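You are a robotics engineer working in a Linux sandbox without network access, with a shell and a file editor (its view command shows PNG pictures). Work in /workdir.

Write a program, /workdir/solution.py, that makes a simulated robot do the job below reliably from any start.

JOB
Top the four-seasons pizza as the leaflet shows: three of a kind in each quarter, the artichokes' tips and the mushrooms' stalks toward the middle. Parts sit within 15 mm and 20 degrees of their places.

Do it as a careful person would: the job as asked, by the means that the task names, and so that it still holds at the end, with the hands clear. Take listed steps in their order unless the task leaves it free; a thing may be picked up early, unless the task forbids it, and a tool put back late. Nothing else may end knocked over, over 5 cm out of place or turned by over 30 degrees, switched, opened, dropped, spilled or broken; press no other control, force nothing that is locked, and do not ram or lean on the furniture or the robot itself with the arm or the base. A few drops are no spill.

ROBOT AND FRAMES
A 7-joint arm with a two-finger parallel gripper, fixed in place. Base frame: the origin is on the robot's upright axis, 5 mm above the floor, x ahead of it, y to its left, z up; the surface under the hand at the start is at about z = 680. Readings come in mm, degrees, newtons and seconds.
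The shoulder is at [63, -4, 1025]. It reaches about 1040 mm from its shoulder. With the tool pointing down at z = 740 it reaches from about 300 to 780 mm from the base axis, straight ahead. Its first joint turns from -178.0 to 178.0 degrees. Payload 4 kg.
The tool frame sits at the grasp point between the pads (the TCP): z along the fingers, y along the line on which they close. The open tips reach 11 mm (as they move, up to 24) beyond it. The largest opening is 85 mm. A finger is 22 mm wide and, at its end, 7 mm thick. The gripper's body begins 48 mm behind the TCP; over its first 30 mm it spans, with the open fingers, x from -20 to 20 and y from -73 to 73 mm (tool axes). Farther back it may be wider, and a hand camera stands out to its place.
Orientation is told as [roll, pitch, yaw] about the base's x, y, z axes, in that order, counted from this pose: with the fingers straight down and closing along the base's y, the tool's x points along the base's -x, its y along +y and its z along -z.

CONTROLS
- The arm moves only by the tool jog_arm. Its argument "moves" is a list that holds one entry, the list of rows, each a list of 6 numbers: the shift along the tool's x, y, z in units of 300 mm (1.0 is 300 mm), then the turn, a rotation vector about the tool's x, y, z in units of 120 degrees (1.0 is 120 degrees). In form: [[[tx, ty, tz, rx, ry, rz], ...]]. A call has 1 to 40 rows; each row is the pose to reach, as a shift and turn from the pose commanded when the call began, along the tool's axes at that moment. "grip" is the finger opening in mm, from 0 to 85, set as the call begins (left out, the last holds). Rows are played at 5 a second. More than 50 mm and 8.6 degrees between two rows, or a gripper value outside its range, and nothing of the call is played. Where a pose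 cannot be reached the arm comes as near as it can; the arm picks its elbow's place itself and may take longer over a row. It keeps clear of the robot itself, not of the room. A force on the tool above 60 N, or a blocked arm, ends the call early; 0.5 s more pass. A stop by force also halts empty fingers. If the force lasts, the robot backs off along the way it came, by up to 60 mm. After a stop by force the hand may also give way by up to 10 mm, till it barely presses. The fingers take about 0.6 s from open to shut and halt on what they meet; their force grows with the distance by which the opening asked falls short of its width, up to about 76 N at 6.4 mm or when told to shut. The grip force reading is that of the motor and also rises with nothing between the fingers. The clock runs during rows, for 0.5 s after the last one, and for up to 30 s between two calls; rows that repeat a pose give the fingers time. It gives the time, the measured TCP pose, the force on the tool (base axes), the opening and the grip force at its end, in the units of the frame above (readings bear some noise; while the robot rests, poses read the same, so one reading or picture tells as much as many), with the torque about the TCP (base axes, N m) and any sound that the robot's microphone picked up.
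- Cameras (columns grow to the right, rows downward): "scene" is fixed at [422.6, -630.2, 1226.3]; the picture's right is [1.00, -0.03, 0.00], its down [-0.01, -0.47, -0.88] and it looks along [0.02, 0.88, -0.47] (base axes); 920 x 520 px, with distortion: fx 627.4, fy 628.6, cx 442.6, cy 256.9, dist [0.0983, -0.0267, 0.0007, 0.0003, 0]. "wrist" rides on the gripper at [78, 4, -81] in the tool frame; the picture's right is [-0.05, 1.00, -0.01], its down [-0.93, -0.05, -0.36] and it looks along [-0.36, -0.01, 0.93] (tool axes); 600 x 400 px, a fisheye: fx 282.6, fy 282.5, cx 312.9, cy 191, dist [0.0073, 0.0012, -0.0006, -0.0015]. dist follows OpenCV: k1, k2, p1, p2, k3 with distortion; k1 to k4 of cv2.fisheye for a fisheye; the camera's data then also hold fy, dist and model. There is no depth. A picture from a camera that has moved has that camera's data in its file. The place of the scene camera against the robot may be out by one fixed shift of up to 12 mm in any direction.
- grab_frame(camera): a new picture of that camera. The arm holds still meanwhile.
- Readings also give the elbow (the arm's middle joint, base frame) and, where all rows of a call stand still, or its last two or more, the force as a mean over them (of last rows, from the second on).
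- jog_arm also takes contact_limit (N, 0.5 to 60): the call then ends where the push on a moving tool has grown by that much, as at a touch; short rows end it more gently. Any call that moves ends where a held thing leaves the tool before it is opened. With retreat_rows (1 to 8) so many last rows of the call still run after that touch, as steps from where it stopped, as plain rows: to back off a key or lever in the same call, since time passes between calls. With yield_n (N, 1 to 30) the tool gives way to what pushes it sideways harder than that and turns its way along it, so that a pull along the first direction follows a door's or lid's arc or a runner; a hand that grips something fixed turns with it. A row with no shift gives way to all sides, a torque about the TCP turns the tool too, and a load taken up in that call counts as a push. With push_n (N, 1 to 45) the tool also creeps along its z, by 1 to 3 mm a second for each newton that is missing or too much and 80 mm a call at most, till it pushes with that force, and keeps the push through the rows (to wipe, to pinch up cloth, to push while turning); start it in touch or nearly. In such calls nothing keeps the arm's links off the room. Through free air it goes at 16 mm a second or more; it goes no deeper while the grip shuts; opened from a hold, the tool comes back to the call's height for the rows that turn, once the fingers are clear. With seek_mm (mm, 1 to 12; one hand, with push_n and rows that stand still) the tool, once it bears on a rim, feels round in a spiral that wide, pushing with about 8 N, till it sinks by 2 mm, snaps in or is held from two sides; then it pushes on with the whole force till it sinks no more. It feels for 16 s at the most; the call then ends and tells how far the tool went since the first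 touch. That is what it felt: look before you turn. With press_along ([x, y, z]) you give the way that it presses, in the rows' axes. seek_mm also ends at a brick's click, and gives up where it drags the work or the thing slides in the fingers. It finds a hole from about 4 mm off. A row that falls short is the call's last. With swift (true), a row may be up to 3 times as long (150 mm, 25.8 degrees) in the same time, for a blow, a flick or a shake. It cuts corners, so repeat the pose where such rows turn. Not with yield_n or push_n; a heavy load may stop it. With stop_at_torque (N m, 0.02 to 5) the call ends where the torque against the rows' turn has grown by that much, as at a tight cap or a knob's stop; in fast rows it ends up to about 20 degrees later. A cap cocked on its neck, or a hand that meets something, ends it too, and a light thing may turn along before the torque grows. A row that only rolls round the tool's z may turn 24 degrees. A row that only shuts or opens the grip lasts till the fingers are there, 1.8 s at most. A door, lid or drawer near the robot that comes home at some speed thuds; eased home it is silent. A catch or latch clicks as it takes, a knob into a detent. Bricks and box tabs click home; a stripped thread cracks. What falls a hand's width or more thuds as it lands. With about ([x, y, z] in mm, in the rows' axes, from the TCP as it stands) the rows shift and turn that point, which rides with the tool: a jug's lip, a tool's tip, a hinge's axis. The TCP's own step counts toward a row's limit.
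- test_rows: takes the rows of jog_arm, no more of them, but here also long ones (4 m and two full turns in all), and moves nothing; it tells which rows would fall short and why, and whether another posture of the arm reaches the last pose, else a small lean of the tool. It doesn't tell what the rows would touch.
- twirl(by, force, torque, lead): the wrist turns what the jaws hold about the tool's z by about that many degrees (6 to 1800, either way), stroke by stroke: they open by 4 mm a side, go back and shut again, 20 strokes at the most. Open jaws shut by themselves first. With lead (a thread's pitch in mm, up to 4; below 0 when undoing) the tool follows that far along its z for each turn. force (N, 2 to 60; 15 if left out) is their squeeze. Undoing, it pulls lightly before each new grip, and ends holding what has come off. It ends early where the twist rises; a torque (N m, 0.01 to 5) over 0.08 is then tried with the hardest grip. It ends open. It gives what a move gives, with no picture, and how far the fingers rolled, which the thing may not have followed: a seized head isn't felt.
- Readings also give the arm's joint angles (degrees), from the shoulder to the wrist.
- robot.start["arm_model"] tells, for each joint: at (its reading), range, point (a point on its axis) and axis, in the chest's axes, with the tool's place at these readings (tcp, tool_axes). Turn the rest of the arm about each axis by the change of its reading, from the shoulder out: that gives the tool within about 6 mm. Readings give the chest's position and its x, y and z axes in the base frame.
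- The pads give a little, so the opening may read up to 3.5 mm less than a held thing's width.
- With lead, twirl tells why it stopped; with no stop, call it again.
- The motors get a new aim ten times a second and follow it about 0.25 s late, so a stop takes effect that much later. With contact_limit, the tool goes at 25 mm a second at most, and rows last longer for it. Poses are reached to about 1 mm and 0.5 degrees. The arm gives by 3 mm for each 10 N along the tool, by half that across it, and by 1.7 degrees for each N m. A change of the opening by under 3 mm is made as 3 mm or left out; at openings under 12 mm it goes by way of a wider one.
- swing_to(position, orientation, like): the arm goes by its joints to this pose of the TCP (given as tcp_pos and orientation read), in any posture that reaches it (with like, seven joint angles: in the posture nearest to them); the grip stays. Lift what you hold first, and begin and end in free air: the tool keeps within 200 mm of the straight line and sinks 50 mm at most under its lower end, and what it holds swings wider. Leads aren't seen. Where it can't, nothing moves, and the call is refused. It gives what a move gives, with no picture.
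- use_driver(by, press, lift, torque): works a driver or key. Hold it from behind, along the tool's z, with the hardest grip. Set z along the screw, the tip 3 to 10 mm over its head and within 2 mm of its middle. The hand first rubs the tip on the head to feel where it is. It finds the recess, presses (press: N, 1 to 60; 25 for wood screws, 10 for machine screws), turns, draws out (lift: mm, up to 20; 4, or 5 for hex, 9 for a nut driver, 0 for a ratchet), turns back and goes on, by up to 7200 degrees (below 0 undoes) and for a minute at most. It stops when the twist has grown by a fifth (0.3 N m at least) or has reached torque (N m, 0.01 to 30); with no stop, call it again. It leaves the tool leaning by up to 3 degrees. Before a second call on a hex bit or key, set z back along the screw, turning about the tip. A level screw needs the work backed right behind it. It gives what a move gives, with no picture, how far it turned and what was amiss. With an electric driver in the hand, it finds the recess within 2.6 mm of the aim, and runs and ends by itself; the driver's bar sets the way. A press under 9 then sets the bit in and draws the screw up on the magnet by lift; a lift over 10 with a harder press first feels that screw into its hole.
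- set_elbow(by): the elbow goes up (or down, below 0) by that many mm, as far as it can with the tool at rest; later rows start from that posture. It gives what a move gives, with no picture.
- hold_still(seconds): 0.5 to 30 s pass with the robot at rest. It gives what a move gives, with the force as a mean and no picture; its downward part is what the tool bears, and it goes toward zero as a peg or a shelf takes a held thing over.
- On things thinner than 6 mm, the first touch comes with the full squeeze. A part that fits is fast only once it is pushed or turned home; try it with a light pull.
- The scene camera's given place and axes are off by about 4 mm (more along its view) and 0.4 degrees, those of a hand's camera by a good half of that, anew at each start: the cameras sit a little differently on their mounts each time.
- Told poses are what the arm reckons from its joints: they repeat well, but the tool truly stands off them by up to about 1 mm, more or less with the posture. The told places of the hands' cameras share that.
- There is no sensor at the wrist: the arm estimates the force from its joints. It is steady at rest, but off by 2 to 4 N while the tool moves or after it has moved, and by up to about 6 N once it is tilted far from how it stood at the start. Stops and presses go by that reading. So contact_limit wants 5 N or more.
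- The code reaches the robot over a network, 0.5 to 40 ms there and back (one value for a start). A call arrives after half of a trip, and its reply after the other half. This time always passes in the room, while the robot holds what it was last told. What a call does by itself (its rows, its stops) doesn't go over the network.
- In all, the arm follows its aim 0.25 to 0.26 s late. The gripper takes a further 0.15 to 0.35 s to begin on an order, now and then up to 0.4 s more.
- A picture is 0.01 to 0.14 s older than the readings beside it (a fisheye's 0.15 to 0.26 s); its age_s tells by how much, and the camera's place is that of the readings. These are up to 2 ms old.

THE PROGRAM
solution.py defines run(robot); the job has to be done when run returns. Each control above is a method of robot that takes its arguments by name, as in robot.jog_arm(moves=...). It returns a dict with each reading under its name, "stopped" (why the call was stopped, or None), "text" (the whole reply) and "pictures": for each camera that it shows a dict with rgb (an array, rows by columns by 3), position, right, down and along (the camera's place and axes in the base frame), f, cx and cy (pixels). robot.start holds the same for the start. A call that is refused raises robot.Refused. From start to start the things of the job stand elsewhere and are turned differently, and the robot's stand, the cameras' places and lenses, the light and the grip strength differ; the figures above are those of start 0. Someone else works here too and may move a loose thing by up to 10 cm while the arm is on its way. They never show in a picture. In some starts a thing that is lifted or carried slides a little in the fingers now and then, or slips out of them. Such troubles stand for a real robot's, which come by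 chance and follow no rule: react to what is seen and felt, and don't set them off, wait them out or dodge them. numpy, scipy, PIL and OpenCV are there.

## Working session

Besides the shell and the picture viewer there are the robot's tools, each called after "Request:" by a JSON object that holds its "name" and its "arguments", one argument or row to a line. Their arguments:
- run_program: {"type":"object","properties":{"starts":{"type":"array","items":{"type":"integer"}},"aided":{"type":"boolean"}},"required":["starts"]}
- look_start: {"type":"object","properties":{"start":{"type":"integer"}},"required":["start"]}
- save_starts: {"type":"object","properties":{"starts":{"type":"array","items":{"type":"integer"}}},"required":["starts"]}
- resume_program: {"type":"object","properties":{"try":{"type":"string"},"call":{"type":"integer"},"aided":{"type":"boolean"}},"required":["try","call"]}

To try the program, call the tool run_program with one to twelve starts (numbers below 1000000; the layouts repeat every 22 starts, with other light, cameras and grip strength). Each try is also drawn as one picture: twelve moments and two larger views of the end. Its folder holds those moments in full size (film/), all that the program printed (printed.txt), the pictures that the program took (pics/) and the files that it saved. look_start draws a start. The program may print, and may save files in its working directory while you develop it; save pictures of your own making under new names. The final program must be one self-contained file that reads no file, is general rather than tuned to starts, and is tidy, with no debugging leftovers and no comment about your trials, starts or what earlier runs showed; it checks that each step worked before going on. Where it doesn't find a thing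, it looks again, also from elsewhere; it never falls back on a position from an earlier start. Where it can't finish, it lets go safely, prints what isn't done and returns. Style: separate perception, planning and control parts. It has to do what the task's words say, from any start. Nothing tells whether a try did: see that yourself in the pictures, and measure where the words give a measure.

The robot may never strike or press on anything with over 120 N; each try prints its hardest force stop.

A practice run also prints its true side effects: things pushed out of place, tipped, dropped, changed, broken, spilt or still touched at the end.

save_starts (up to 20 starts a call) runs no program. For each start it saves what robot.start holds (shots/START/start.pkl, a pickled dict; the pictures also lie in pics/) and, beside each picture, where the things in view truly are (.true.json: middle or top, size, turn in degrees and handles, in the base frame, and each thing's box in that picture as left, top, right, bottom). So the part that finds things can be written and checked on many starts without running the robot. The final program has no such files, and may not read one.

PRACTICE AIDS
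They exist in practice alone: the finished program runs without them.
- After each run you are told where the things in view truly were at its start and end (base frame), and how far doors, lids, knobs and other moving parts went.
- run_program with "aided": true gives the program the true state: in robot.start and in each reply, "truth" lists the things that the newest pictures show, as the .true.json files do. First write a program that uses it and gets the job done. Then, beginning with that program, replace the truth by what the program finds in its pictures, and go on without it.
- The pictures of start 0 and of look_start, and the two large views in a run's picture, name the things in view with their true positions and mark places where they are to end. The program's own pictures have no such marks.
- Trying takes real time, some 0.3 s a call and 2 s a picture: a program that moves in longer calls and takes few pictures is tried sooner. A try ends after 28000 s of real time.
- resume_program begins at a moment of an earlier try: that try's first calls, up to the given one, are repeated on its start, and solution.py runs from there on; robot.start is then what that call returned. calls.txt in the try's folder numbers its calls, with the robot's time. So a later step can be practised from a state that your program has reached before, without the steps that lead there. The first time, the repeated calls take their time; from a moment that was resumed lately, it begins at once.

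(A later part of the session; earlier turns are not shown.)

```bash
cd /workdir && cat dev/src/00_head.py dev/src/10_models.py dev/src/20_view.py
```

```text
"""Top a four-seasons pizza as its leaflet shows.

The hand camera finds the pizza, reads the leaflet, maps what stands on the table and
locates the toppings. Each topping is measured from close by, gripped, checked in the
fingers, set down and checked on the pizza. Lengths are in mm, angles in degrees.
"""
import contextlib
import itertools
from dataclasses import dataclass
from functools import cached_property

import cv2
import numpy as np
from scipy import ndimage
from scipy.spatial.distance import cdist
from scipy.spatial.transform import Rotation

# ----------------------------------------------------------------------------------------
# Geometry
# ----------------------------------------------------------------------------------------

UP = np.array([0.0, 0.0, 1.0])
POINTING_DOWN = np.diag([-1.0, 1.0, -1.0])

# A thing's pose is a vector: the middle of its foot, its turn, its width and height as
# multiples of its model's, and its lean as a level rotation vector.
X, Y, Z, YAW, SIZE, TALL, LEAN_X, LEAN_Y = range(8)


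def pose_vector(x=0.0, y=0.0, z=0.0, yaw=0.0, size=0.0, tall=0.0, lean=(0.0, 0.0)):
    return np.array([x, y, z, yaw, size, tall, *lean], float)


def wrap(angle, period=360.0):
    return (angle + period / 2) % period - period / 2


def unit(vector):
    return vector / (np.linalg.norm(vector, axis=-1, keepdims=True) + 1e-9)


def heading(angle):
    return np.array([np.cos(np.radians(angle)), np.sin(np.radians(angle)), 0.0])


def bearing(vector):
    return np.degrees(np.arctan2(vector[1], vector[0]))


def gap(a, b):
    """Level distance between two points or poses."""
    return float(np.hypot(a[0] - b[0], a[1] - b[1]))


def turned(yaw, lean=(0.0, 0.0)):
    """Rotation matrices: a turn about the vertical, then a lean."""
    yaw, lean = np.asarray(yaw, float), np.asarray(lean, float)
    lean = np.concatenate([lean, np.zeros_like(lean[..., :1])], -1)
    return (Rotation.from_rotvec(lean, degrees=True)
            * Rotation.from_rotvec(yaw[..., None] * UP, degrees=True)).as_matrix()


def yaw_and_lean(matrix):
    """The inverse of turned()."""
    axis = np.cross(UP, matrix[:, 2])
    lean = unit(axis)[:2] * np.degrees(np.arctan2(np.linalg.norm(axis), matrix[2, 2]))
    return bearing(turned(0.0, lean).T @ matrix[:, 0]), lean


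def to_world(pose, points):
    """Points of a model, placed at a pose."""
    scaled = np.asarray(points, float) * pose[[SIZE, SIZE, TALL]]
    return pose[:3] + scaled @ turned(pose[YAW], pose[LEAN_X:]).T


def plane_grid(middle, half, step, across=(1.0, 0.0, 0.0), along=(0.0, 1.0, 0.0)):
    """A square of points on a plane; columns run `across` and rows `along`."""
    ticks = np.arange(-round(half / step), round(half / step) + 1) * step
    return (np.asarray(middle) + ticks[None, :, None] * np.asarray(across)
            + ticks[:, None, None] * np.asarray(along)).astype(np.float32)


@dataclass
class Hand:
    """A pose of the tool: its grasp point and its axes as columns."""
    point: np.ndarray
    axes: np.ndarray

    def shifted(self, by):
        return Hand(self.point + by, self.axes)

    def to_world(self, points):
        return self.point + np.asarray(points, float) @ self.axes.T


def carried(pose, before, after):
    """The pose of a held thing after the hand has gone from `before` to `after`."""
    change = after.axes @ before.axes.T
    moved = pose.copy()
    moved[:3] = after.point + change @ (pose[:3] - before.point)
    moved[YAW], moved[LEAN_X:] = yaw_and_lean(change @ turned(pose[YAW], pose[LEAN_X:]))
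    return moved


def hand_to_bring(pose, hand, goal):
    """The hand pose that brings a thing held at `pose` to `goal`."""
    change = turned(goal[YAW], goal[LEAN_X:]) @ turned(pose[YAW], pose[LEAN_X:]).T
    return Hand(goal[:3] + change @ (hand.point - pose[:3]), change @ hand.axes)


# ----------------------------------------------------------------------------------------
# Models of the gripper, the pizza and the toppings (for a pizza 290 mm across)
# ----------------------------------------------------------------------------------------

FULLY_OPEN = 85.0
FINGER_HALF_WIDTH = 11.0
FINGER_THICKNESS = 7.0

SAUCE_RADIUS = 116.0
TIN_RADIUS = 157.5
STRIP_HALF_WIDTH = 3.7
STRIP_HEIGHT = 5.0
CRUST_HEIGHT = 11.0
CHEESE_THICKNESS = 0.5
SAUCE_OVER_TABLE = 12.0
USUAL_TALL = 0.95
SAUCE_GRID = plane_grid((0, 0, 0), 120, 1.0)
PLACES = np.array([np.array([(32, 32, 0), (32, 80, 0), (80, 32, 0)]) @ turned(quarter).T
                   for quarter in (0, 90, 180, 270)])

# Weights on a picture's channels (brightness, red over green, green over blue).
BRIGHT = (1.0, 0.0, 0.0)
RED = (0.0, 1.0, 0.0)
GREEN = (0.0, -1.0, 0.7)
PINK = (0.0, 1.0, -0.7)
WARM = (1.0, 0.5, 0.25)


def tip_reach(opening):
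    """How far the fingertips stand beyond the grasp point; they swing on 57 mm links."""
    return 11.0 + 0.93 * (np.sqrt(57.15 ** 2 - (opening / 2 - 4.9) ** 2) - 43.0)


def finger_blocks(opening):
    """Corner points, in the tool frame, of convex blocks that cover the fingers."""
    inner, tip = opening / 2, tip_reach(opening)
    sections = [(12, inner - 0.5, inner + 9, tip + 1), (13, inner - 0.5, inner + 16, tip - 12),
                (14, inner - 0.5, inner + 18, tip - 32), (21, inner - 3, inner + 38, tip - 40),
                (21, 2, 75, -70)]
    for side in (1, -1):
        for pair in zip(sections, sections[1:]):
            yield np.array([(x, side * y, z) for half, near, far, z in pair
                            for x in (-half, half) for y in np.linspace(near, far, 3)])


def finger_points(opening):
    """Points, in the tool frame, that fill the ends of both fingers; the tips come first."""
    return np.array([(x, side * (opening / 2 + y), tip_reach(opening) - back)
                     for back in (0, 4, 8, 13, 19, 27, 36) for side in (1, -1)
                     for x in np.linspace(-FINGER_HALF_WIDTH, FINGER_HALF_WIDTH, 7)
                     for y in np.linspace(0, FINGER_THICKNESS * (1 if back < 12 else 2), 3)])


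def arc(radius_x, radius_y, start=0.0, end=360.0, x=0.0, count=40):
    angles = np.radians(np.linspace(start, end, count))
    return np.c_[x + radius_x * np.cos(angles), radius_y * np.sin(angles)]


def at_height(points, z):
    points = np.asarray(points, float)
    return np.c_[points, np.full(len(points), z)]


def on_page(points):
    """Points as seen from above, drawn on an upright page."""
    return points[..., :2] @ np.array([(1.0, 0.0, 0.0), (0.0, 0.0, 1.0)])


def mirrored(points):
    """Points with y >= 0, followed by their mirror images in reverse order."""
    points = np.asarray(points, float)
    return np.r_[points, points[::-1] * (1, -1)]


def edge(line, z, spacing=2.0, foot=False):
    """Rows of (point, direction, foot) along an anticlockwise line at one height.

    A foot edge shows only where the wall above it faces the camera.
    """
    line = at_height(line, z)
    run = np.r_[0, np.cumsum(np.linalg.norm(np.diff(line, axis=0), axis=1))]
    stops = np.linspace(0, run[-1], max(2, round(run[-1] / spacing) + 1))
    points = np.stack([np.interp(stops, run, column) for column in line.T], 1)
    return np.c_[(points[1:] + points[:-1]) / 2, unit(np.diff(points, axis=0)),
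                 np.full(len(points) - 1, float(foot))]


@dataclass
class Shape:
    """How a thing looks: its edges, and contrasts given as (channel, high, low points)."""
    edges: np.ndarray
    contrasts: list
    radii: tuple = None     # An ellipsoid's; its points then lie in the plane of its outline.


@dataclass(eq=False)
class Kind:
    """A kind of topping. Its model's x axis is to point at the middle of the pizza."""
    name: str
    shapes: list            # How it looks from close by and, where that differs, from afar.
    outline: np.ndarray
    top: tuple              # Where fingertips can be laid on it.
    period: float           # The turn after which it looks the same.
    grips: list             # Closing directions from its x axis, each with a cost.
    tip_height: float       # Of the gripping fingertips over its foot.
    squeeze: float          # By how much the fingers first close beyond its width.
    sure: float             # The least score at which a close picture counts as showing it.

    @property
    def height(self):
        return self.top[Z]

    @cached_property
    def footprint(self):
        return edge(self.outline, 0, 1.0)[:, :3]

    @cached_property
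    def body(self):
        """Points that fill it."""
        return np.vstack([edge(self.outline * share, self.height * level, 3.0)[:, :3]
                          for share in (1, 0.7, 0.35) for level in (0.3, 0.65, 1)])


def artichoke():
    def layer(length, width):
        return (outline + (22, 0)) * (length, width) - (21.3, 0)

    outline = mirrored([(22.6, 0), (22.6, 1.7), (10.5, 11.2), (-10.9, 14.2), (-20.3, 9),
                        (-22.5, 3.7)])
    edges = np.r_[edge(outline, 13), edge(outline, 0, 3.0, foot=True),
                  edge(layer(0.8, 0.73), 14.3, 6.0), edge(layer(0.52, 0.38), 16.5, 4.0)]
    leaves = edge(outline * 0.88, 13, 4.0)[:, :3]
    around = edge(outline * (1.25, 1.4), 7, 5.0)[:, :3]
    pale = at_height(np.r_[arc(7, 3.5, x=-11, count=12), arc(3, 1, x=-11, count=5)], 16.5)
    shape = Shape(edges, [(GREEN, leaves, around), (BRIGHT, pale, leaves[leaves[:, 0] > -12])])
    return Kind("artichoke", [shape], outline, (-3, 0, 13.0), 360.0,
                [(90, 0), (75, 5), (105, 5), (0, 12)], 4.5, 0.0, 0.42)


def mushroom():
    top = 13.2
    cap = arc(19.1, 19.6, 90, 270, x=1.2)
    outline = np.r_[cap, [(1.2, -6.2), (17.9, -6.9), (17.9, 6.9), (1.2, 6.2), (1.2, 19.6)]]
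    gill = np.array([(1.5, 14.3), (-4.2, 14.3), (-4.2, 7.4), (1.5, 7.4)])
    edges = np.r_[edge(outline, top), edge(outline, 0, 3.0, foot=True),
                  edge(gill, top), edge(gill * (1, -1), top)]
    flesh = mirrored([(x, 3) for x in range(-13, 16, 4)] + [(-8, 8), (-8, 11.5), (-11, 7)])
    gills = mirrored([(x, y) for x in (-2.6, -1.2, 0.2) for y in (9.2, 10.8, 12.4)])
    skin = arc(18.3, 18.8, 95, 265, x=1.2, count=10)
    shape = Shape(edges, [(BRIGHT, at_height(flesh, top), at_height(np.r_[gills, skin], top))])
    return Kind("mushroom", [shape], outline, (-4, 0, top), 360.0,
                [(90, 0), (0, 1), (52, 4), (128, 4), (22, 8), (158, 8)], 4.5, 0.4, 0.5)


def ham():
    top = 17.3

    def spiral(radius, turns):
        """A line along the rolled slice, and the heights of its wavy top."""
        along = np.linspace(turns, 0, round(32 * turns))
        circle = np.c_[-np.cos(2 * np.pi * along), np.sin(2 * np.pi * along)]
        return (radius - 4.18 * along)[:, None] * circle, top + 0.85 * np.sin(33.65 * along - 2)

    rim, groove, band = spiral(18.75, 1), spiral(15.3, 2.5), spiral(17.5, 2.9)
    tail = [(-18.75, -0.8), (-15.3, -0.8)]
    outside = np.r_[edge(*rim), edge(rim[0], 0, 3.0, foot=True)]
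    edges = np.r_[outside, edge(*groove, 4.0), edge(tail, top - 1, 1.0)]
    hole = at_height(arc(0.6, 0.6, count=12) + (1.3, -0.6), top)
    close = Shape(edges, [(BRIGHT, at_height(*band), np.r_[at_height(*groove), hole])])
    body = at_height(np.r_[arc(12, 12, count=16), arc(7, 7, count=12)], top)
    far = Shape(outside, [(PINK, body, at_height(arc(23, 23), 9)), (BRIGHT, body, hole)])
    return Kind("ham rose", [close, far], arc(17.6, 17.6), (0, 0, top), 360.0,
                [(angle, 0) for angle in range(0, 180, 20)], 6.0, 1.1, 0.42)


def olive():
    shape = Shape(edge(arc(1, 1), 0, 0.14),
                  [(WARM, at_height(arc(1.25, 1.25), 0), at_height(arc(0.8, 0.8), 0))],
                  (14.0, 10.0, 10.0))
    return Kind("olive", [shape], arc(14, 10), (0, 0, 20.0), 180.0,
                [(90, 0), (0, 10)], 4.5, 0.6, 0.52)


def pizza_shapes():
    """The pizza in its tin, and as the leaflet draws it."""
    cross = [np.array([(12, y), (108, y)]) @ turned(angle)[:2, :2]
             for angle in (0, 90, 180, 270) for y in (0, STRIP_HALF_WIDTH, -STRIP_HALF_WIDTH)]
    sides = [edge(line, 2, 5.0) for index, line in enumerate(cross) if index % 3]
    edges = np.vstack([edge(arc(SAUCE_RADIUS, SAUCE_RADIUS, count=90), 1, 8.0), *sides])
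    strips = np.vstack([edge(line, 4, 8.0)[:, :3] for line in cross[::3]])
    sauce = np.vstack([arc(radius, radius, 22.5, 337.5, count=8) for radius in range(30, 111, 16)])
    crust, tin = at_height(arc(128, 128), 9), at_height(arc(152, 152), 2)
    real = Shape(np.r_[edges, edge(arc(TIN_RADIUS, TIN_RADIUS, count=90), 2, 12.0)],
                 [(RED, at_height(sauce, 0), np.r_[strips, crust]), (BRIGHT, crust, tin)])
    margin = np.vstack([arc(106, 106, angle + 9, angle + 81, count=12) for angle in range(0, 360, 90)])
    drawn = Shape(np.c_[on_page(edges[:, :3]), on_page(edges[:, 3:6]), edges[:, 6]],
                  [(RED, on_page(margin), on_page(np.r_[strips, crust]))])
    return real, drawn


def pads_shape():
    """The edges of the open finger pads, about the grasp point of a hand pointing down."""
    near, far, inner, seam, outer, tip, back = -10.3, 8.8, 41.8, 44.6, 49.6, -7.6, 27.2
    lines = np.array([((near, outer, back), (near, outer, tip)),
                      ((near, seam, back), (near, seam, tip)),
                      ((near, inner, tip), (near, outer, tip)),
                      ((near, seam, back), (near, outer, back)),
                      ((near, inner, tip), (far, inner, tip)),
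                      ((far, inner, tip), (far, inner, back))])
    return Shape(np.array([np.r_[a + share * (b - a), unit(b - a), 0]
                           for a, b in np.r_[lines, lines * (1, -1, 1)]
                           for share in np.linspace(0.15, 0.85, 8)]), [])


ARTICHOKE, MUSHROOM, HAM, OLIVE = KINDS = artichoke(), mushroom(), ham(), olive()
PIZZA, DRAWN_PIZZA = pizza_shapes()
PADS = pads_shape()


# ----------------------------------------------------------------------------------------
# Perception
# ----------------------------------------------------------------------------------------

LIKELY = 0.45       # The least score at which something is worth a closer look.
SURE = 0.55         # The least score at which a pizza, real or drawn, counts as seen.


def edge_field(channels, blur=0.8, faint=0.035):
    """Edge directions as doubled angles (cos, sin), weighted by a saturating strength."""
    smooth = cv2.GaussianBlur(channels, (0, 0), blur)
    dx = cv2.Scharr(smooth, cv2.CV_32F, 1, 0, scale=1 / 32)
    dy = cv2.Scharr(smooth, cv2.CV_32F, 0, 1, scale=1 / 32)
    weights = np.array([1.0, 2.0, 1.0], np.float32)
    xx, yy, xy = (dx * dx) @ weights, (dy * dy) @ weights, (dx * dy) @ weights
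    strength = np.sqrt(xx + yy) + 1e-6
    return np.dstack([xx - yy, 2 * xy]) / (strength * (strength + faint))[..., None]


class View:
    """A picture of the hand camera, with where it was taken from."""

    def __init__(self, picture, hand, opening, mount_error=(0.0, 0.0, 0.0)):
        self.rgb = np.ascontiguousarray(picture["rgb"], np.uint8)
        self.hand, self.opening = hand, opening
        self.position = np.asarray(picture["position"], float) + hand.axes @ mount_error
        self.axes = np.array([picture[name] for name in ("right", "down", "along")], float).T
        self.focal = np.array([picture["f"], picture.get("fy", picture["f"])], np.float32)
        self.centre = np.array([picture["cx"], picture["cy"]], np.float32)
        self.lens = [float(k) for k in picture["dist"][:4]]

    def project(self, points):
        """Pixel positions of points of the base frame, through the fisheye lens."""
        local = (points - self.position).astype(np.float32) @ self.axes.astype(np.float32)
        aside = np.sqrt(local[..., 0] ** 2 + local[..., 1] ** 2) + 1e-6
        angle = np.arctan2(aside, local[..., 2])
        square, (k1, k2, k3, k4) = np.minimum(angle * angle, 2.0), self.lens
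        bent = angle * (1 + square * (k1 + square * (k2 + square * (k3 + square * k4))))
        return local[..., :2] * (bent / aside)[..., None] * self.focal + self.centre

    @cached_property
    def clear(self):
        """1 where the picture shows the room, 0 on the fingers and outside the lens."""
        rows, columns = np.indices(self.rgb.shape[:2])
        radius = np.hypot(columns - self.centre[0], rows - self.centre[1])
        lit = cv2.blur(self.rgb.max(axis=2), (5, 5)) > 20
        mask = (radius < radius[lit].max(initial=0) - 8).astype(np.uint8)
        for block in finger_blocks(self.opening):
            corners = np.round(self.project(self.hand.to_world(block))).astype(np.int32)
            cv2.fillConvexPoly(mask, cv2.convexHull(corners), 0)
        return cv2.erode(mask, np.ones((3, 3)), borderValue=0).astype(np.float32)

    @cached_property
    def channels(self):
        """Logarithms of brightness, red over green and green over blue."""
        red, green, blue = cv2.split(np.log(self.rgb.astype(np.float32) + 12))
        tint = cv2.GaussianBlur(np.dstack([red - green, green - blue]), (0, 0), 0.7)
        return np.dstack([(red + green + blue) / 3, tint])

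    @cached_property
    def edges(self):
        return edge_field(self.channels)

    def sample(self, points, *layers):
        """The given layers of this picture at a 2-D array of points."""
        pixels = self.project(points)
        return [cv2.remap(layer, pixels, None, cv2.INTER_LINEAR) for layer in layers]

    def steepness(self, points):
        """The cosine of the angle between the vertical and the sight line to points."""
        return unit(self.position - points)[..., 2]

    def shows(self, point, margin):
        return self.sample(plane_grid(point, margin, margin), self.clear)[0].min() > 0.5


def match(view, shape, poses, mask=None):
    """How well a shape at each of several poses fits a picture: (edges, contrasts...)."""
    frames = turned(poses[:, YAW], poses[:, LEAN_X:]) * poses[:, None, [SIZE, SIZE, TALL]]
    origins = poses[:, :3]
    if shape.radii:
        frames = frames * shape.radii
        origins = origins + frames[:, :, 2]
        sight = unit(np.linalg.solve(frames, (view.position - origins)[..., None])[..., 0])
        aside = unit(np.cross(sight, (1.0, 0.0, 0.0)))
        frames = frames @ np.stack([aside, np.cross(sight, aside), sight], -1)
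    frames, origins = frames.transpose(0, 2, 1), origins[:, None]

    points, runs = origins + shape.edges[:, :3] @ frames, shape.edges[:, 3:6] @ frames
    field, seen = view.sample(points, view.edges, view.clear if mask is None else mask)
    feet = shape.edges[:, 6] > 0
    walls = unit(np.cross(runs[:, feet], frames[:, None, 2]))
    weight = np.ones_like(seen)
    weight[:, feet] = np.clip(6 * (walls * unit(view.position - points[:, feet])).sum(-1), 0, 1)
    u, v = np.moveaxis(unit(view.project(points + 0.5 * unit(runs)) - view.project(points)), -1, 0)
    agreement = field[..., 0] * (v * v - u * u) - field[..., 1] * 2 * u * v
    counted = np.maximum((weight * seen).sum(1), 0.5 * weight.sum(1))
    terms = [(agreement * weight * seen).sum(1) / counted]

    for channel, high, low in shape.contrasts:
        values, seen = view.sample(origins + np.r_[high, low] @ frames, view.channels, view.clear)
        values, share = values @ channel, seen / (seen.sum(1, keepdims=True) + 1e-6)
        wanted = np.r_[np.ones(len(high)), -np.ones(len(low))]
        wanted = wanted - (share * wanted).sum(1, keepdims=True)
        values = values - (share * values).sum(1, keepdims=True)
        spread = np.sqrt((share * values ** 2).sum(1) + 0.04 ** 2)
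        terms.append((share * values * wanted).sum(1) / spread * np.minimum(1, 2.5 * seen.mean(1)))
    return np.stack(terms, 1)


def score(views, shape, poses):
    """The fit of a shape at each pose over several pictures, from about 0 up to 1."""
    terms = np.mean([match(view, shape, poses) for view in views], axis=0)
    return (terms[:, 0] + terms[:, 1:].mean(1)) / 2


def climb(rate, start, spread, rounds=9, count=90):
    """The best vector near `start` by a narrowing random search, with its rating."""
    random = np.random.default_rng(0)
    steps = np.diag(spread)[np.asarray(spread) > 0] if np.ndim(spread) == 1 else np.array(spread)
    middle = best = np.zeros(len(steps))
    cover = np.eye(len(steps))
    for _ in range(rounds):
        trials = np.vstack([best, middle, random.multivariate_normal(middle, cover, count)])
        ratings = rate(start + trials @ steps)
        leaders = trials[np.argsort(-ratings)[:count // 7]]
        best, middle = leaders[0], leaders.mean(0)
        cover = 0.25 * cover + 0.9 * np.atleast_2d(np.cov(leaders.T))
    return start + best @ steps, float(ratings.max())


def fit(views, shape, pose, spread, **effort):
    return climb(lambda poses: score(views, shape, poses), pose, spread, **effort)
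```

```bash
cd /workdir && cat dev/src/50_arm_model.py dev/src/55_space.py dev/src/60_transfer.py dev/src/70_arm.py
```

```text
# ----------------------------------------------------------------------------------------
# Planning
# ----------------------------------------------------------------------------------------

ROW_MM = 42.0
ROW_DEGREES = 7.5
WRIST_TURN_LIMIT = 160.0
SURVEY_HEIGHT = 450.0       # Of the camera over the pizza.
HOVER = 28.0                # Of the hand over where it grips or lets go.
LET_GO = 6.0                # By how much the fingers open beyond a part's width.
SLIDE = 20.0                # How far a part is drawn away from a rim.
SLIDE_OPENING = 8.0


def hand_at(point, yaw, lean=(0.0, 0.0)):
    return Hand(np.asarray(point, float), turned(yaw, lean) @ POINTING_DOWN)


def turn_between(a, b):
    """The rotation vector, in the axes of hand `a`, that turns it into `b`."""
    return Rotation.from_matrix(a.axes.T @ b.axes).as_rotvec(degrees=True)


def eased_shares(length):
    """Shares of a way that is `length` full rows long, with a slow first and last row."""
    steps = np.r_[0.4, np.ones(max(0, int(np.ceil(length - 0.8)))), 0.4]
    return np.cumsum(steps) / steps.sum()


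class Reach:
    """What the arm can reach with its elbow straight up."""

    def __init__(self, start):
        model = start["arm_model"]
        points = np.array([*model["point"], model["tcp"]]) + start["chest position"]
        self.shoulder = np.r_[points[0, :2], points[1, 2]]
        self.upper, self.fore, self.hand = np.linalg.norm(np.diff(points[1::2], axis=0), axis=1)

    def outward(self, point):
        """The bearing of a point from the shoulder."""
        return bearing(point[:2] - self.shoulder[:2])

    def wrist(self, hand):
        return hand.point - self.hand * hand.axes[:, 2]

    def joints(self, hand):
        """The seven joint angles, and the direction of the forearm."""
        line = self.wrist(hand) - self.shoulder
        span, upper, fore = np.linalg.norm(line), self.upper, self.fore
        raised, bend = np.arccos(np.clip([(upper ** 2 + span ** 2 - fore ** 2) / (2 * upper * span),
                                          (span ** 2 - upper ** 2 - fore ** 2) / (2 * upper * fore)],
                                         -1, 1))
        tilt = np.arccos(line[2] / span) - raised
        out, left = heading(bearing(line)), heading(bearing(line) + 90)
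        sine, cosine = np.sin(tilt + bend), np.cos(tilt + bend)
        forearm = np.array([out * cosine - UP * sine, left, out * sine + UP * cosine])
        local = forearm @ hand.axes
        flex = np.copysign(np.arccos(np.clip(local[2, 2], -1, 1)), local[0, 2])
        roll = -np.arctan(local[1, 2] / (local[0, 2] + 1e-9)) if abs(local[1, 2]) > 0.05 else 0.0
        twist = np.arctan2(local[1, 0] - local[0, 1], local[0, 0] + local[1, 1])
        angles = np.degrees([tilt, 0, bend, roll, flex, np.pi - twist - roll])
        return np.r_[bearing(line), wrap(angles)], forearm[2]

    def strain(self, hand):
        """0 for a pose within easy reach, whatever the last joint's angle; else more.

        The wrist stays bent one way, since it can flip over where it is straight.
        """
        _, _, _, bend, roll, flex, _ = self.joints(hand)[0]
        stretch = np.linalg.norm(self.wrist(hand) - self.shoulder) - (self.upper + self.fore - 14)
        return sum(max(0.0, over)
                   for over in (stretch, bend - 141, flex - 111, 16 - flex, abs(roll) - 66))

    def allows(self, hand, slack=0.0):
        return self.strain(hand) <= slack and abs(self.joints(hand)[0][6]) < WRIST_TURN_LIMIT + slack

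    def eased(self, hand):
        """The same pose, leant toward or away from the shoulder as far as its reach needs."""
        if self.strain(hand) == 0:
            return hand
        axis = heading(self.outward(hand.point) + 90)[:2]
        tried = []
        for angle in itertools.chain.from_iterable((-a, a) for a in range(2, 56, 2)):
            tried.append(Hand(hand.point, turned(0.0, axis * angle) @ hand.axes))
            if self.strain(tried[-1]) == 0:
                return tried[-1]
        return min(tried, key=self.strain)

    def line(self, start, goal):
        """Poses along a straight way, turning the way round that the last joint allows."""
        (yaw, lean), (end_yaw, end_lean) = (yaw_and_lean(hand.axes @ POINTING_DOWN)
                                            for hand in (start, goal))
        change = self.joints(goal)[0] - self.joints(start)[0]
        turn = change[0] + change[6] + wrap(end_yaw - yaw - change[0] - change[6])
        shift, leaning = goal.point - start.point, end_lean - lean
        length = max(np.linalg.norm(shift) / ROW_MM, np.hypot(turn, np.hypot(*leaning)) / ROW_DEGREES)
        if length < 0.01:
            return []
        return [self.eased(hand_at(start.point + s * shift, yaw + s * turn, lean + s * leaning))
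                for s in eased_shares(length)[:-1]] + [goal]


class Space:
    """Where the hand can be and go among the things on the table."""
    MARGIN = 20.0           # Kept from tall things wherever that is possible.
    TRAVEL_HEIGHT = 72.0    # Of the grasp point over the table.

    def __init__(self, reach, view):
        self.reach, self.relief = reach, None
        self.mount = view.hand.axes.T @ (view.position - view.hand.point)
        self.sight = view.hand.axes.T @ view.axes @ unit(np.array([0.0, -0.22, 1.0]))
        fingers = [(0, side * y, z, radius) for side in (1, -1)
                   for y, z, radius in ((26, 6, 20), (36, -32, 28))]
        body = [(0, 44, -72, 32), (0, -44, -72, 32), (*self.mount + (0, 0, -14), 34),
                (-24, 0, -115, 38), (25, 0, -115, 42), *((0, 0, -z, 50) for z in range(160, 320, 50))]
        self.balls = np.array(fingers + body, float)
        self.body = slice(len(fingers), None)

    def room(self, hand):
        """The least distance of the hand and the forearm from what is on the table."""
        if self.relief is None:
            return np.inf
        forearm = self.reach.wrist(hand) - np.outer(np.linspace(60, self.reach.fore, 5),
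                                                    self.reach.joints(hand)[1])
        middles = np.r_[hand.to_world(self.balls[:, :3]), forearm]
        radii = np.r_[self.balls[:, 3], np.full(len(forearm), 60)]
        over_dishes = (middles[:, 2] - radii)[self.body] - self.relief.table - 25
        return min((self.relief.room_at(middles) - radii).min(), over_dishes.min())

    def viewpoints(self, target, distance, offsets, near, toward=None):
        """Hand poses, at level offsets from one another, whose camera shows a target.

        The camera looks nearly straight down, or from the direction `toward` if given.
        """
        out = self.reach.outward(target)
        usual_yaw = yaw_and_lean(near.axes @ POINTING_DOWN)[0] + out - self.reach.outward(near.point)
        slants = [(abs(angle), angle * heading(out + 90)[:2]) for angle in range(-48, 49, 8)]
        if toward is not None:
            slants = [(abs(angle - 20), angle * unit(np.cross(UP, toward))[:2]) for angle in (10, 20, 30)]
        options = sorted(itertools.product(range(-180, 180, 30), slants),
                         key=lambda option: abs(option[0]) + 8 * option[1][0])
        best, most_room = None, 0.0
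        for turn, (_, lean) in options:
            axes = turned(usual_yaw + turn, lean) @ POINTING_DOWN
            back = -axes @ self.sight if toward is None else toward
            if -back @ axes @ self.sight < 0.85 or abs(-back @ axes[:, 0] - self.sight[0]) > 0.15:
                continue
            camera = target[:3] + distance * back
            hands = [Hand(camera + axes @ (np.r_[offset, 0] - self.mount), axes) for offset in offsets]
            if all(self.reach.allows(hand) for hand in hands):
                room = min(self.room(hand) for hand in hands)
                if room > self.MARGIN:
                    return hands
                if room > most_room:
                    best, most_room = hands, room
        return best

    def survey(self, pizza, side):
        """Two rows of poses, high over the table, whose pictures cover all within reach."""
        out = self.reach.outward(pizza)
        rows = []
        for ahead, way in ((-30, -1), (170, 1)):
            rows.append([])
            for aside in np.arange(-495, 496, 55) * way:
                camera = pizza[:3] + SURVEY_HEIGHT * UP + aside * heading(out + 90) + ahead * heading(out)
                direction = self.reach.outward(camera)
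                camera -= heading(direction) * max(0, gap(camera, self.reach.shoulder) - 660)
                rows[-1].append(self.looking_down(camera, out + wrap(direction - out) / 2 - 90 * side))
        return rows

    def looking_down(self, camera, yaw):
        """The hand pose that has the camera at a point, with the table below well in view."""
        hand = hand_at(camera, yaw, 12 * heading(yaw + 90)[:2])
        for _ in range(3):
            hand = self.reach.eased(Hand(camera - hand.axes @ self.mount, hand.axes))
        return hand

    def route(self, start, goal):
        """Poses up, across and down to a goal: the shortest way with room, else the widest."""
        wanted = min(self.MARGIN, self.room(start) - 2, self.room(goal) - 2)
        detours = [None] + [(end, distance * heading(angle)) for end in (0, 1)
                            for distance in (100, 200) for angle in range(0, 360, 45)]

        def length(option):
            rise, detour = option
            via = start.point if detour is None else (start, goal)[detour[0]].point + detour[1]
            return 3 * rise + gap(start.point, via) + gap(via, goal.point) + 100 * bool(detour)

        best, most_room = None, min(0.0, wanted) - 10
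        for rise, detour in sorted(itertools.product((0, 50, 120, 200, 300), detours), key=length):
            stops = [start, *self._stops(start, goal, rise, detour), goal]
            path = [hand for a, b in zip(stops, stops[1:]) for hand in self.reach.line(a, b)]
            if all(self.reach.allows(hand, slack=8) for hand in path):
                room = min((self.room(hand) for hand in path), default=np.inf)
                if room >= wanted:
                    return path
                if room > most_room:
                    best, most_room = path, room
        return best

    def _stops(self, start, goal, rise, detour):
        level = self.relief.table + self.TRAVEL_HEIGHT + rise if self.relief else -np.inf
        ends = [self.reach.eased(hand.shifted(UP * max(0, level - hand.point[Z])))
                for hand in (start, goal)]
        if detour is None:
            return ends
        via = ends[detour[0]].point + detour[1]
        turns = [turned(self.reach.outward(via) - self.reach.outward(end.point)) for end in ends]
        middle = [self.reach.eased(Hand(via, turn @ end.axes)) for turn, end in zip(turns, ends)]
        return [ends[0], *middle, ends[1]]


@dataclass(eq=False)
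class Place:
    """Where a topping belongs, in the frame of the pizza."""
    kind: Kind
    spot: np.ndarray

    def pose(self, pizza, part):
        return pose_vector(*to_world(pizza, self.spot), pizza[YAW] + bearing(-self.spot),
                           part.pose[SIZE], part.pose[TALL])

    def errors(self, pizza, part):
        """How far a part is from sitting here: a distance and an angle."""
        goal = self.pose(pizza, part)
        turn = wrap(part.pose[YAW] - goal[YAW], self.kind.period)
        return np.linalg.norm(part.pose[:3] - goal[:3]), np.linalg.norm([turn, *part.pose[LEAN_X:]])

    def holds(self, pizza, part, tolerance):
        return part.kind is self.kind and np.less(self.errors(pizza, part), tolerance).all()


@dataclass
class Transfer:
    """A way to take a part and to set it down."""
    way: tuple              # The angle, pitch and shift that grasp_pose() takes.
    opening: float
    extra_turn: float       # By how much it is set down turned from its goal.
    area_met: float         # Of rims under the fingers.
    cost: float


def grasp_pose(part, angle, pitch, shift):
    """The hand round a part, and the part's width between the fingers.

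    They close at an angle to the part, pitched about that line and shifted across it.
    """
    frame = turned(part.pose[YAW], part.pose[LEAN_X:])
    axes = frame @ turned(angle - 90, pitch * heading(angle)[:2]) @ POINTING_DOWN
    outline = to_world(part.pose, part.kind.footprint)
    along = outline @ axes[:, 1]
    ends = along.min(), along.max()
    middle = np.mean([outline[np.abs(along - end) < 1.5].mean(0) for end in ends], 0)
    middle += axes[:, 1] * (np.mean(ends) - middle @ axes[:, 1])
    slope, width = axes[:, 0] @ frame[:, 2], np.ptp(along)
    contact = np.clip(shift - 14 * slope, -6, 6)
    height = part.kind.tip_height + abs(slope) * FINGER_HALF_WIDTH + slope * contact
    return Hand(middle + height * frame[:, 2] - axes @ (contact, 0, tip_reach(width)), axes), width


def touch_pose(part, axes):
    """The hand with the lowest part of its fingertips on the top of a part."""
    tips = finger_points(SLIDE_OPENING) @ axes.T
    lowest = tips[tips[:, Z] < tips[:, Z].min() + 1].mean(0)
    return Hand(to_world(part.pose, part.kind.top) - lowest, axes)


def between_pads(part, hand):
    """The middle and width of a part along the line on which the pads close.

    Its turn is known only roughly, so the width is taken at its largest.
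    """
    rim = part.kind.footprint + 0.6 * part.kind.height * UP
    spans = []
    for turn in (-3, 0, 3):
        x, y, _ = ((to_world(part.pose + pose_vector(yaw=turn), rim) - hand.point) @ hand.axes).T
        spans.append(y[np.abs(x) < np.abs(x).min() + FINGER_HALF_WIDTH + 1.5])
    widest = max(spans, key=np.ptp)
    return (widest.min() + widest.max()) / 2, np.ptp(widest)


def on_pizza(pose, pizza):
    return gap(pose, pizza) < TIN_RADIUS * pizza[SIZE]


def headroom(points, pizza):
    """How far points have to rise to clear the pizza's strips and crust."""
    local = (points - pizza[:3]) @ turned(pizza[YAW])
    into_strip = STRIP_HALF_WIDTH * pizza[SIZE] - np.abs(local[:, :2]).min(1)
    into_crust = np.hypot(local[:, 0], local[:, 1]) - SAUCE_RADIUS * pizza[SIZE]
    heights = np.maximum(STRIP_HEIGHT * np.clip((into_strip + 1.5) / 3, 0, 1),
                         CRUST_HEIGHT * np.clip((into_crust + 1.5) / 9, 0, 1))
    return max(0.0, (heights * pizza[TALL] + 0.7 - local[:, 2]).max())


def crowding(points, others):
    """A cost for points that come near other toppings."""
    bodies = [to_world(other.pose, other.kind.body) for other in others
              if gap(other.pose, points.mean(0)) < 85]
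    if not bodies:
        return 0.0
    return float(np.interp(cdist(points, np.vstack(bodies)).min(), (1.8, 3, 6), (60, 12, 0)))


def plan_transfer(space, part, goal, pizza, others, clutter, tried):
    """The cheapest way to bring a part to a goal, or None; grasps `tried` before are avoided.

    Where the arm can't turn the part far enough in one go, it is turned as far as it can be.
    """
    def weigh(way, extra_turn, cost):
        grasp, width = grasp_pose(part, *way)
        release = hand_to_bring(part.pose, grasp, goal + pose_vector(yaw=extra_turn))
        fingers = release.to_world(finger_points(width + LET_GO))
        taking, opening, area = _best_opening(grasp, width, pizza, others, clutter)
        repeats = sum(abs(grasp.axes[:, 1] @ hand.axes[:, 1]) > 0.95
                      and gap(grasp.point, hand.point) < 25 for hand in tried)
        cost += taking + 2 * headroom(fingers, pizza) + crowding(fingers, others) + 10 * repeats
        return Transfer(way, opening, extra_turn, area, cost)

    for shortfall in (0, 30, -30, 60, -60, 90, -90, 135, -135, 180):
        options = []
        for (angle, cost), flip, extra_turn in itertools.product(
                part.kind.grips, (0, 180), shortfall + np.arange(0, 360, part.kind.period)):
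            pitches = _pitches(space, part, angle + flip, goal + pose_vector(yaw=extra_turn))
            for (pitch, strain), shift in itertools.product(pitches, (0, 5, -5)):
                options.append(weigh((angle + flip, pitch, shift), extra_turn,
                                     cost + strain + abs(shift)))
        if options:
            return min(options, key=lambda option: option.cost)
    return None


def better_slid(part, transfer, slides, tried):
    """Whether to slide a part (once more) before taking it.

    An olive may roll, and it stands high enough to be gripped above a rim.
    """
    if transfer is None:
        return True
    patience = (0 if part.kind is OLIVE else 3) + len(tried) // 2
    return slides < patience and (transfer.area_met > 11 or transfer.cost > 55)


def plan_slide(space, part, clutter):
    """Hand axes and a shift that draw a part away from rims, tall things and the end of reach."""
    shifts = SLIDE * np.array([heading(angle) for angle in range(0, 360, 10)])
    spots = part.pose[:3] + shifts
    too_near = np.maximum(0, 110 - space.relief.room_at(spots + 60 * UP))
    too_far = np.maximum(0, np.hypot(*(spots - space.reach.shoulder).T[:2]) - 720)
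    shift = shifts[np.argmin(1000 * clutter.around(spots) + too_near + too_far)]
    ways = [(cost + abs(heading(angle)[X]), angle, pitch) for angle in range(0, 360, 30)
            for pitch, cost in _pitches(space, part, angle, part.pose + pose_vector(*shift))]
    return (grasp_pose(part, *min(ways)[1:], 0)[0].axes, shift) if ways else None


def _pitches(space, part, angle, goal):
    """Pitches at which the hand can both take a part and set it down, each with a cost.

    Those below zero cost more, since they bring the camera down to a flat view.
    """
    for pitch in (0, 10, -10, 18, -18, 26, -26, 34, -34, 42, -42):
        grasp, _ = grasp_pose(part, angle, pitch, 0)
        hands = [hand.shifted(rise * UP) for hand in (grasp, hand_to_bring(part.pose, grasp, goal))
                 for rise in (0, HOVER)]
        if all(space.reach.allows(hand) for hand in hands):
            room = min(space.room(hand) for hand in hands)
            if room > -4:
                yield pitch, 0.3 * abs(pitch) + 0.5 * max(0, -pitch - 10) + 1.5 * max(0, space.MARGIN - room)
            if room > space.MARGIN:
                return


def _best_opening(grasp, width, pizza, others, clutter):
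    """The least cost of lowering the fingers round a part, the opening and the area met."""
    options = []
    for play, cost in ((14, 0), (9, 2), (5.5, 7)):
        fingers, area = grasp.to_world(finger_points(width + play)), 0.0
        if on_pizza(grasp.point, pizza):
            cost += 5 * headroom(fingers, pizza)
        else:
            area = clutter.area_met(grasp, width, width + play)
        cost += 1.5 * np.sqrt(area) + 0.12 * area + crowding(fingers, others)
        options.append((cost, width + play, area))
    return min(options)


# ----------------------------------------------------------------------------------------
# Control
# ----------------------------------------------------------------------------------------

ROWS_PER_CALL = 28
TOUCH_FORCE = 6.0
LIGHT_PRESS = 2.4       # Enough to slide a topping under the fingertips.
FELT_FORCE = 0.22       # The mean grip force that empty fingers don't reach.
HOLDING_FORCE = 0.42    # The mean grip force that is enough to lift a topping.


class Arm:
    """The robot's controls, in poses of the base frame."""

    def __init__(self, robot):
        self.robot = robot
        self.reading = robot.start
        self.commanded = self.hand
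        self.mount_error = np.zeros(3)

    @property
    def hand(self):
        turn = Rotation.from_euler("xyz", self.reading["orientation"], degrees=True)
        return Hand(np.array(self.reading["tcp_pos"], float), turn.as_matrix() @ POINTING_DOWN)

    @property
    def opening(self):
        return float(self.reading["gripper_width"])

    @property
    def push(self):
        """The upward force on the resting hand."""
        return float(self.reading.get("mean force", self.reading["contact_force"])[Z])

    @property
    def joints(self):
        return np.array(self.reading["joint angles"], float)

    @property
    def tangled(self):
        """Whether the elbow has sunk aside or the wrist has flipped over."""
        _, _, swivel, _, roll, flex, _ = self.joints
        return abs(swivel) > 75 or abs(roll) > 110 or flex < 0

    def look(self):
        picture = self.robot.grab_frame(camera="wrist")["pictures"]["wrist"]
        return View(picture, self.hand, self.opening, self.mount_error)

    def feel(self):
        """The mean of several grip force readings; a light grip is within the noise of one."""
        forces = []
        for _ in range(4):
            self.follow([], rest=1)
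            forces.append(self.reading["grasp_force"])
        return float(np.mean(forces))

    def follow(self, path, opening=None, rest=2, **limits):
        """Go through the poses and rest for some rows. False if the hand falls short."""
        poses = [self.commanded]
        for goal in path:
            last = poses[-1]
            shift, turn = goal.point - last.point, turn_between(last, goal)
            count = int(max(np.linalg.norm(shift) / 47, np.linalg.norm(turn) / 8.2)) + 1
            poses += [Hand(last.point + s * shift,
                           last.axes @ Rotation.from_rotvec(s * turn, degrees=True).as_matrix())
                      for s in np.arange(1, count) / count] + [goal]
        poses = poses[1:] + poses[-1:] * rest
        if opening is not None:
            limits["grip"] = float(np.clip(opening, 0, FULLY_OPEN))
        now, later = poses[:ROWS_PER_CALL], poses[ROWS_PER_CALL:]
        origin = self.commanded
        rows = [np.r_[origin.axes.T @ (pose.point - origin.point) / 300,
                      turn_between(origin, pose) / 120].tolist() for pose in now]
        if not self._arrived(self.robot.jog_arm(moves=[rows], **limits), now[-1]):
            return False
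        limits.pop("grip", None)
        if path and not limits and abs(self.joints[2]) > 35:
            self.raise_elbow()
        return not later or self.follow(later, rest=0, **limits)

    def raise_elbow(self):
        with contextlib.suppress(self.robot.Refused):
            self._arrived(self.robot.set_elbow(by=300), self.commanded)

    def swing(self, goal, joints):
        """Go to a pose by the joints, into the given posture. False if that isn't done."""
        angles = Rotation.from_matrix(goal.axes @ POINTING_DOWN).as_euler("xyz", degrees=True)
        try:
            reading = self.robot.swing_to(position=goal.point.tolist(), orientation=angles.tolist(),
                                          like=joints.tolist())
        except self.robot.Refused:
            return False
        return self._arrived(reading, goal)

    def _arrived(self, reading, goal):
        self.reading = reading
        arrived = (not reading["stopped"] and np.linalg.norm(self.hand.point - goal.point) < 10
                   and np.linalg.norm(turn_between(self.hand, goal)) < 4)
        self.commanded = goal if arrived else self.hand
        return arrived
```

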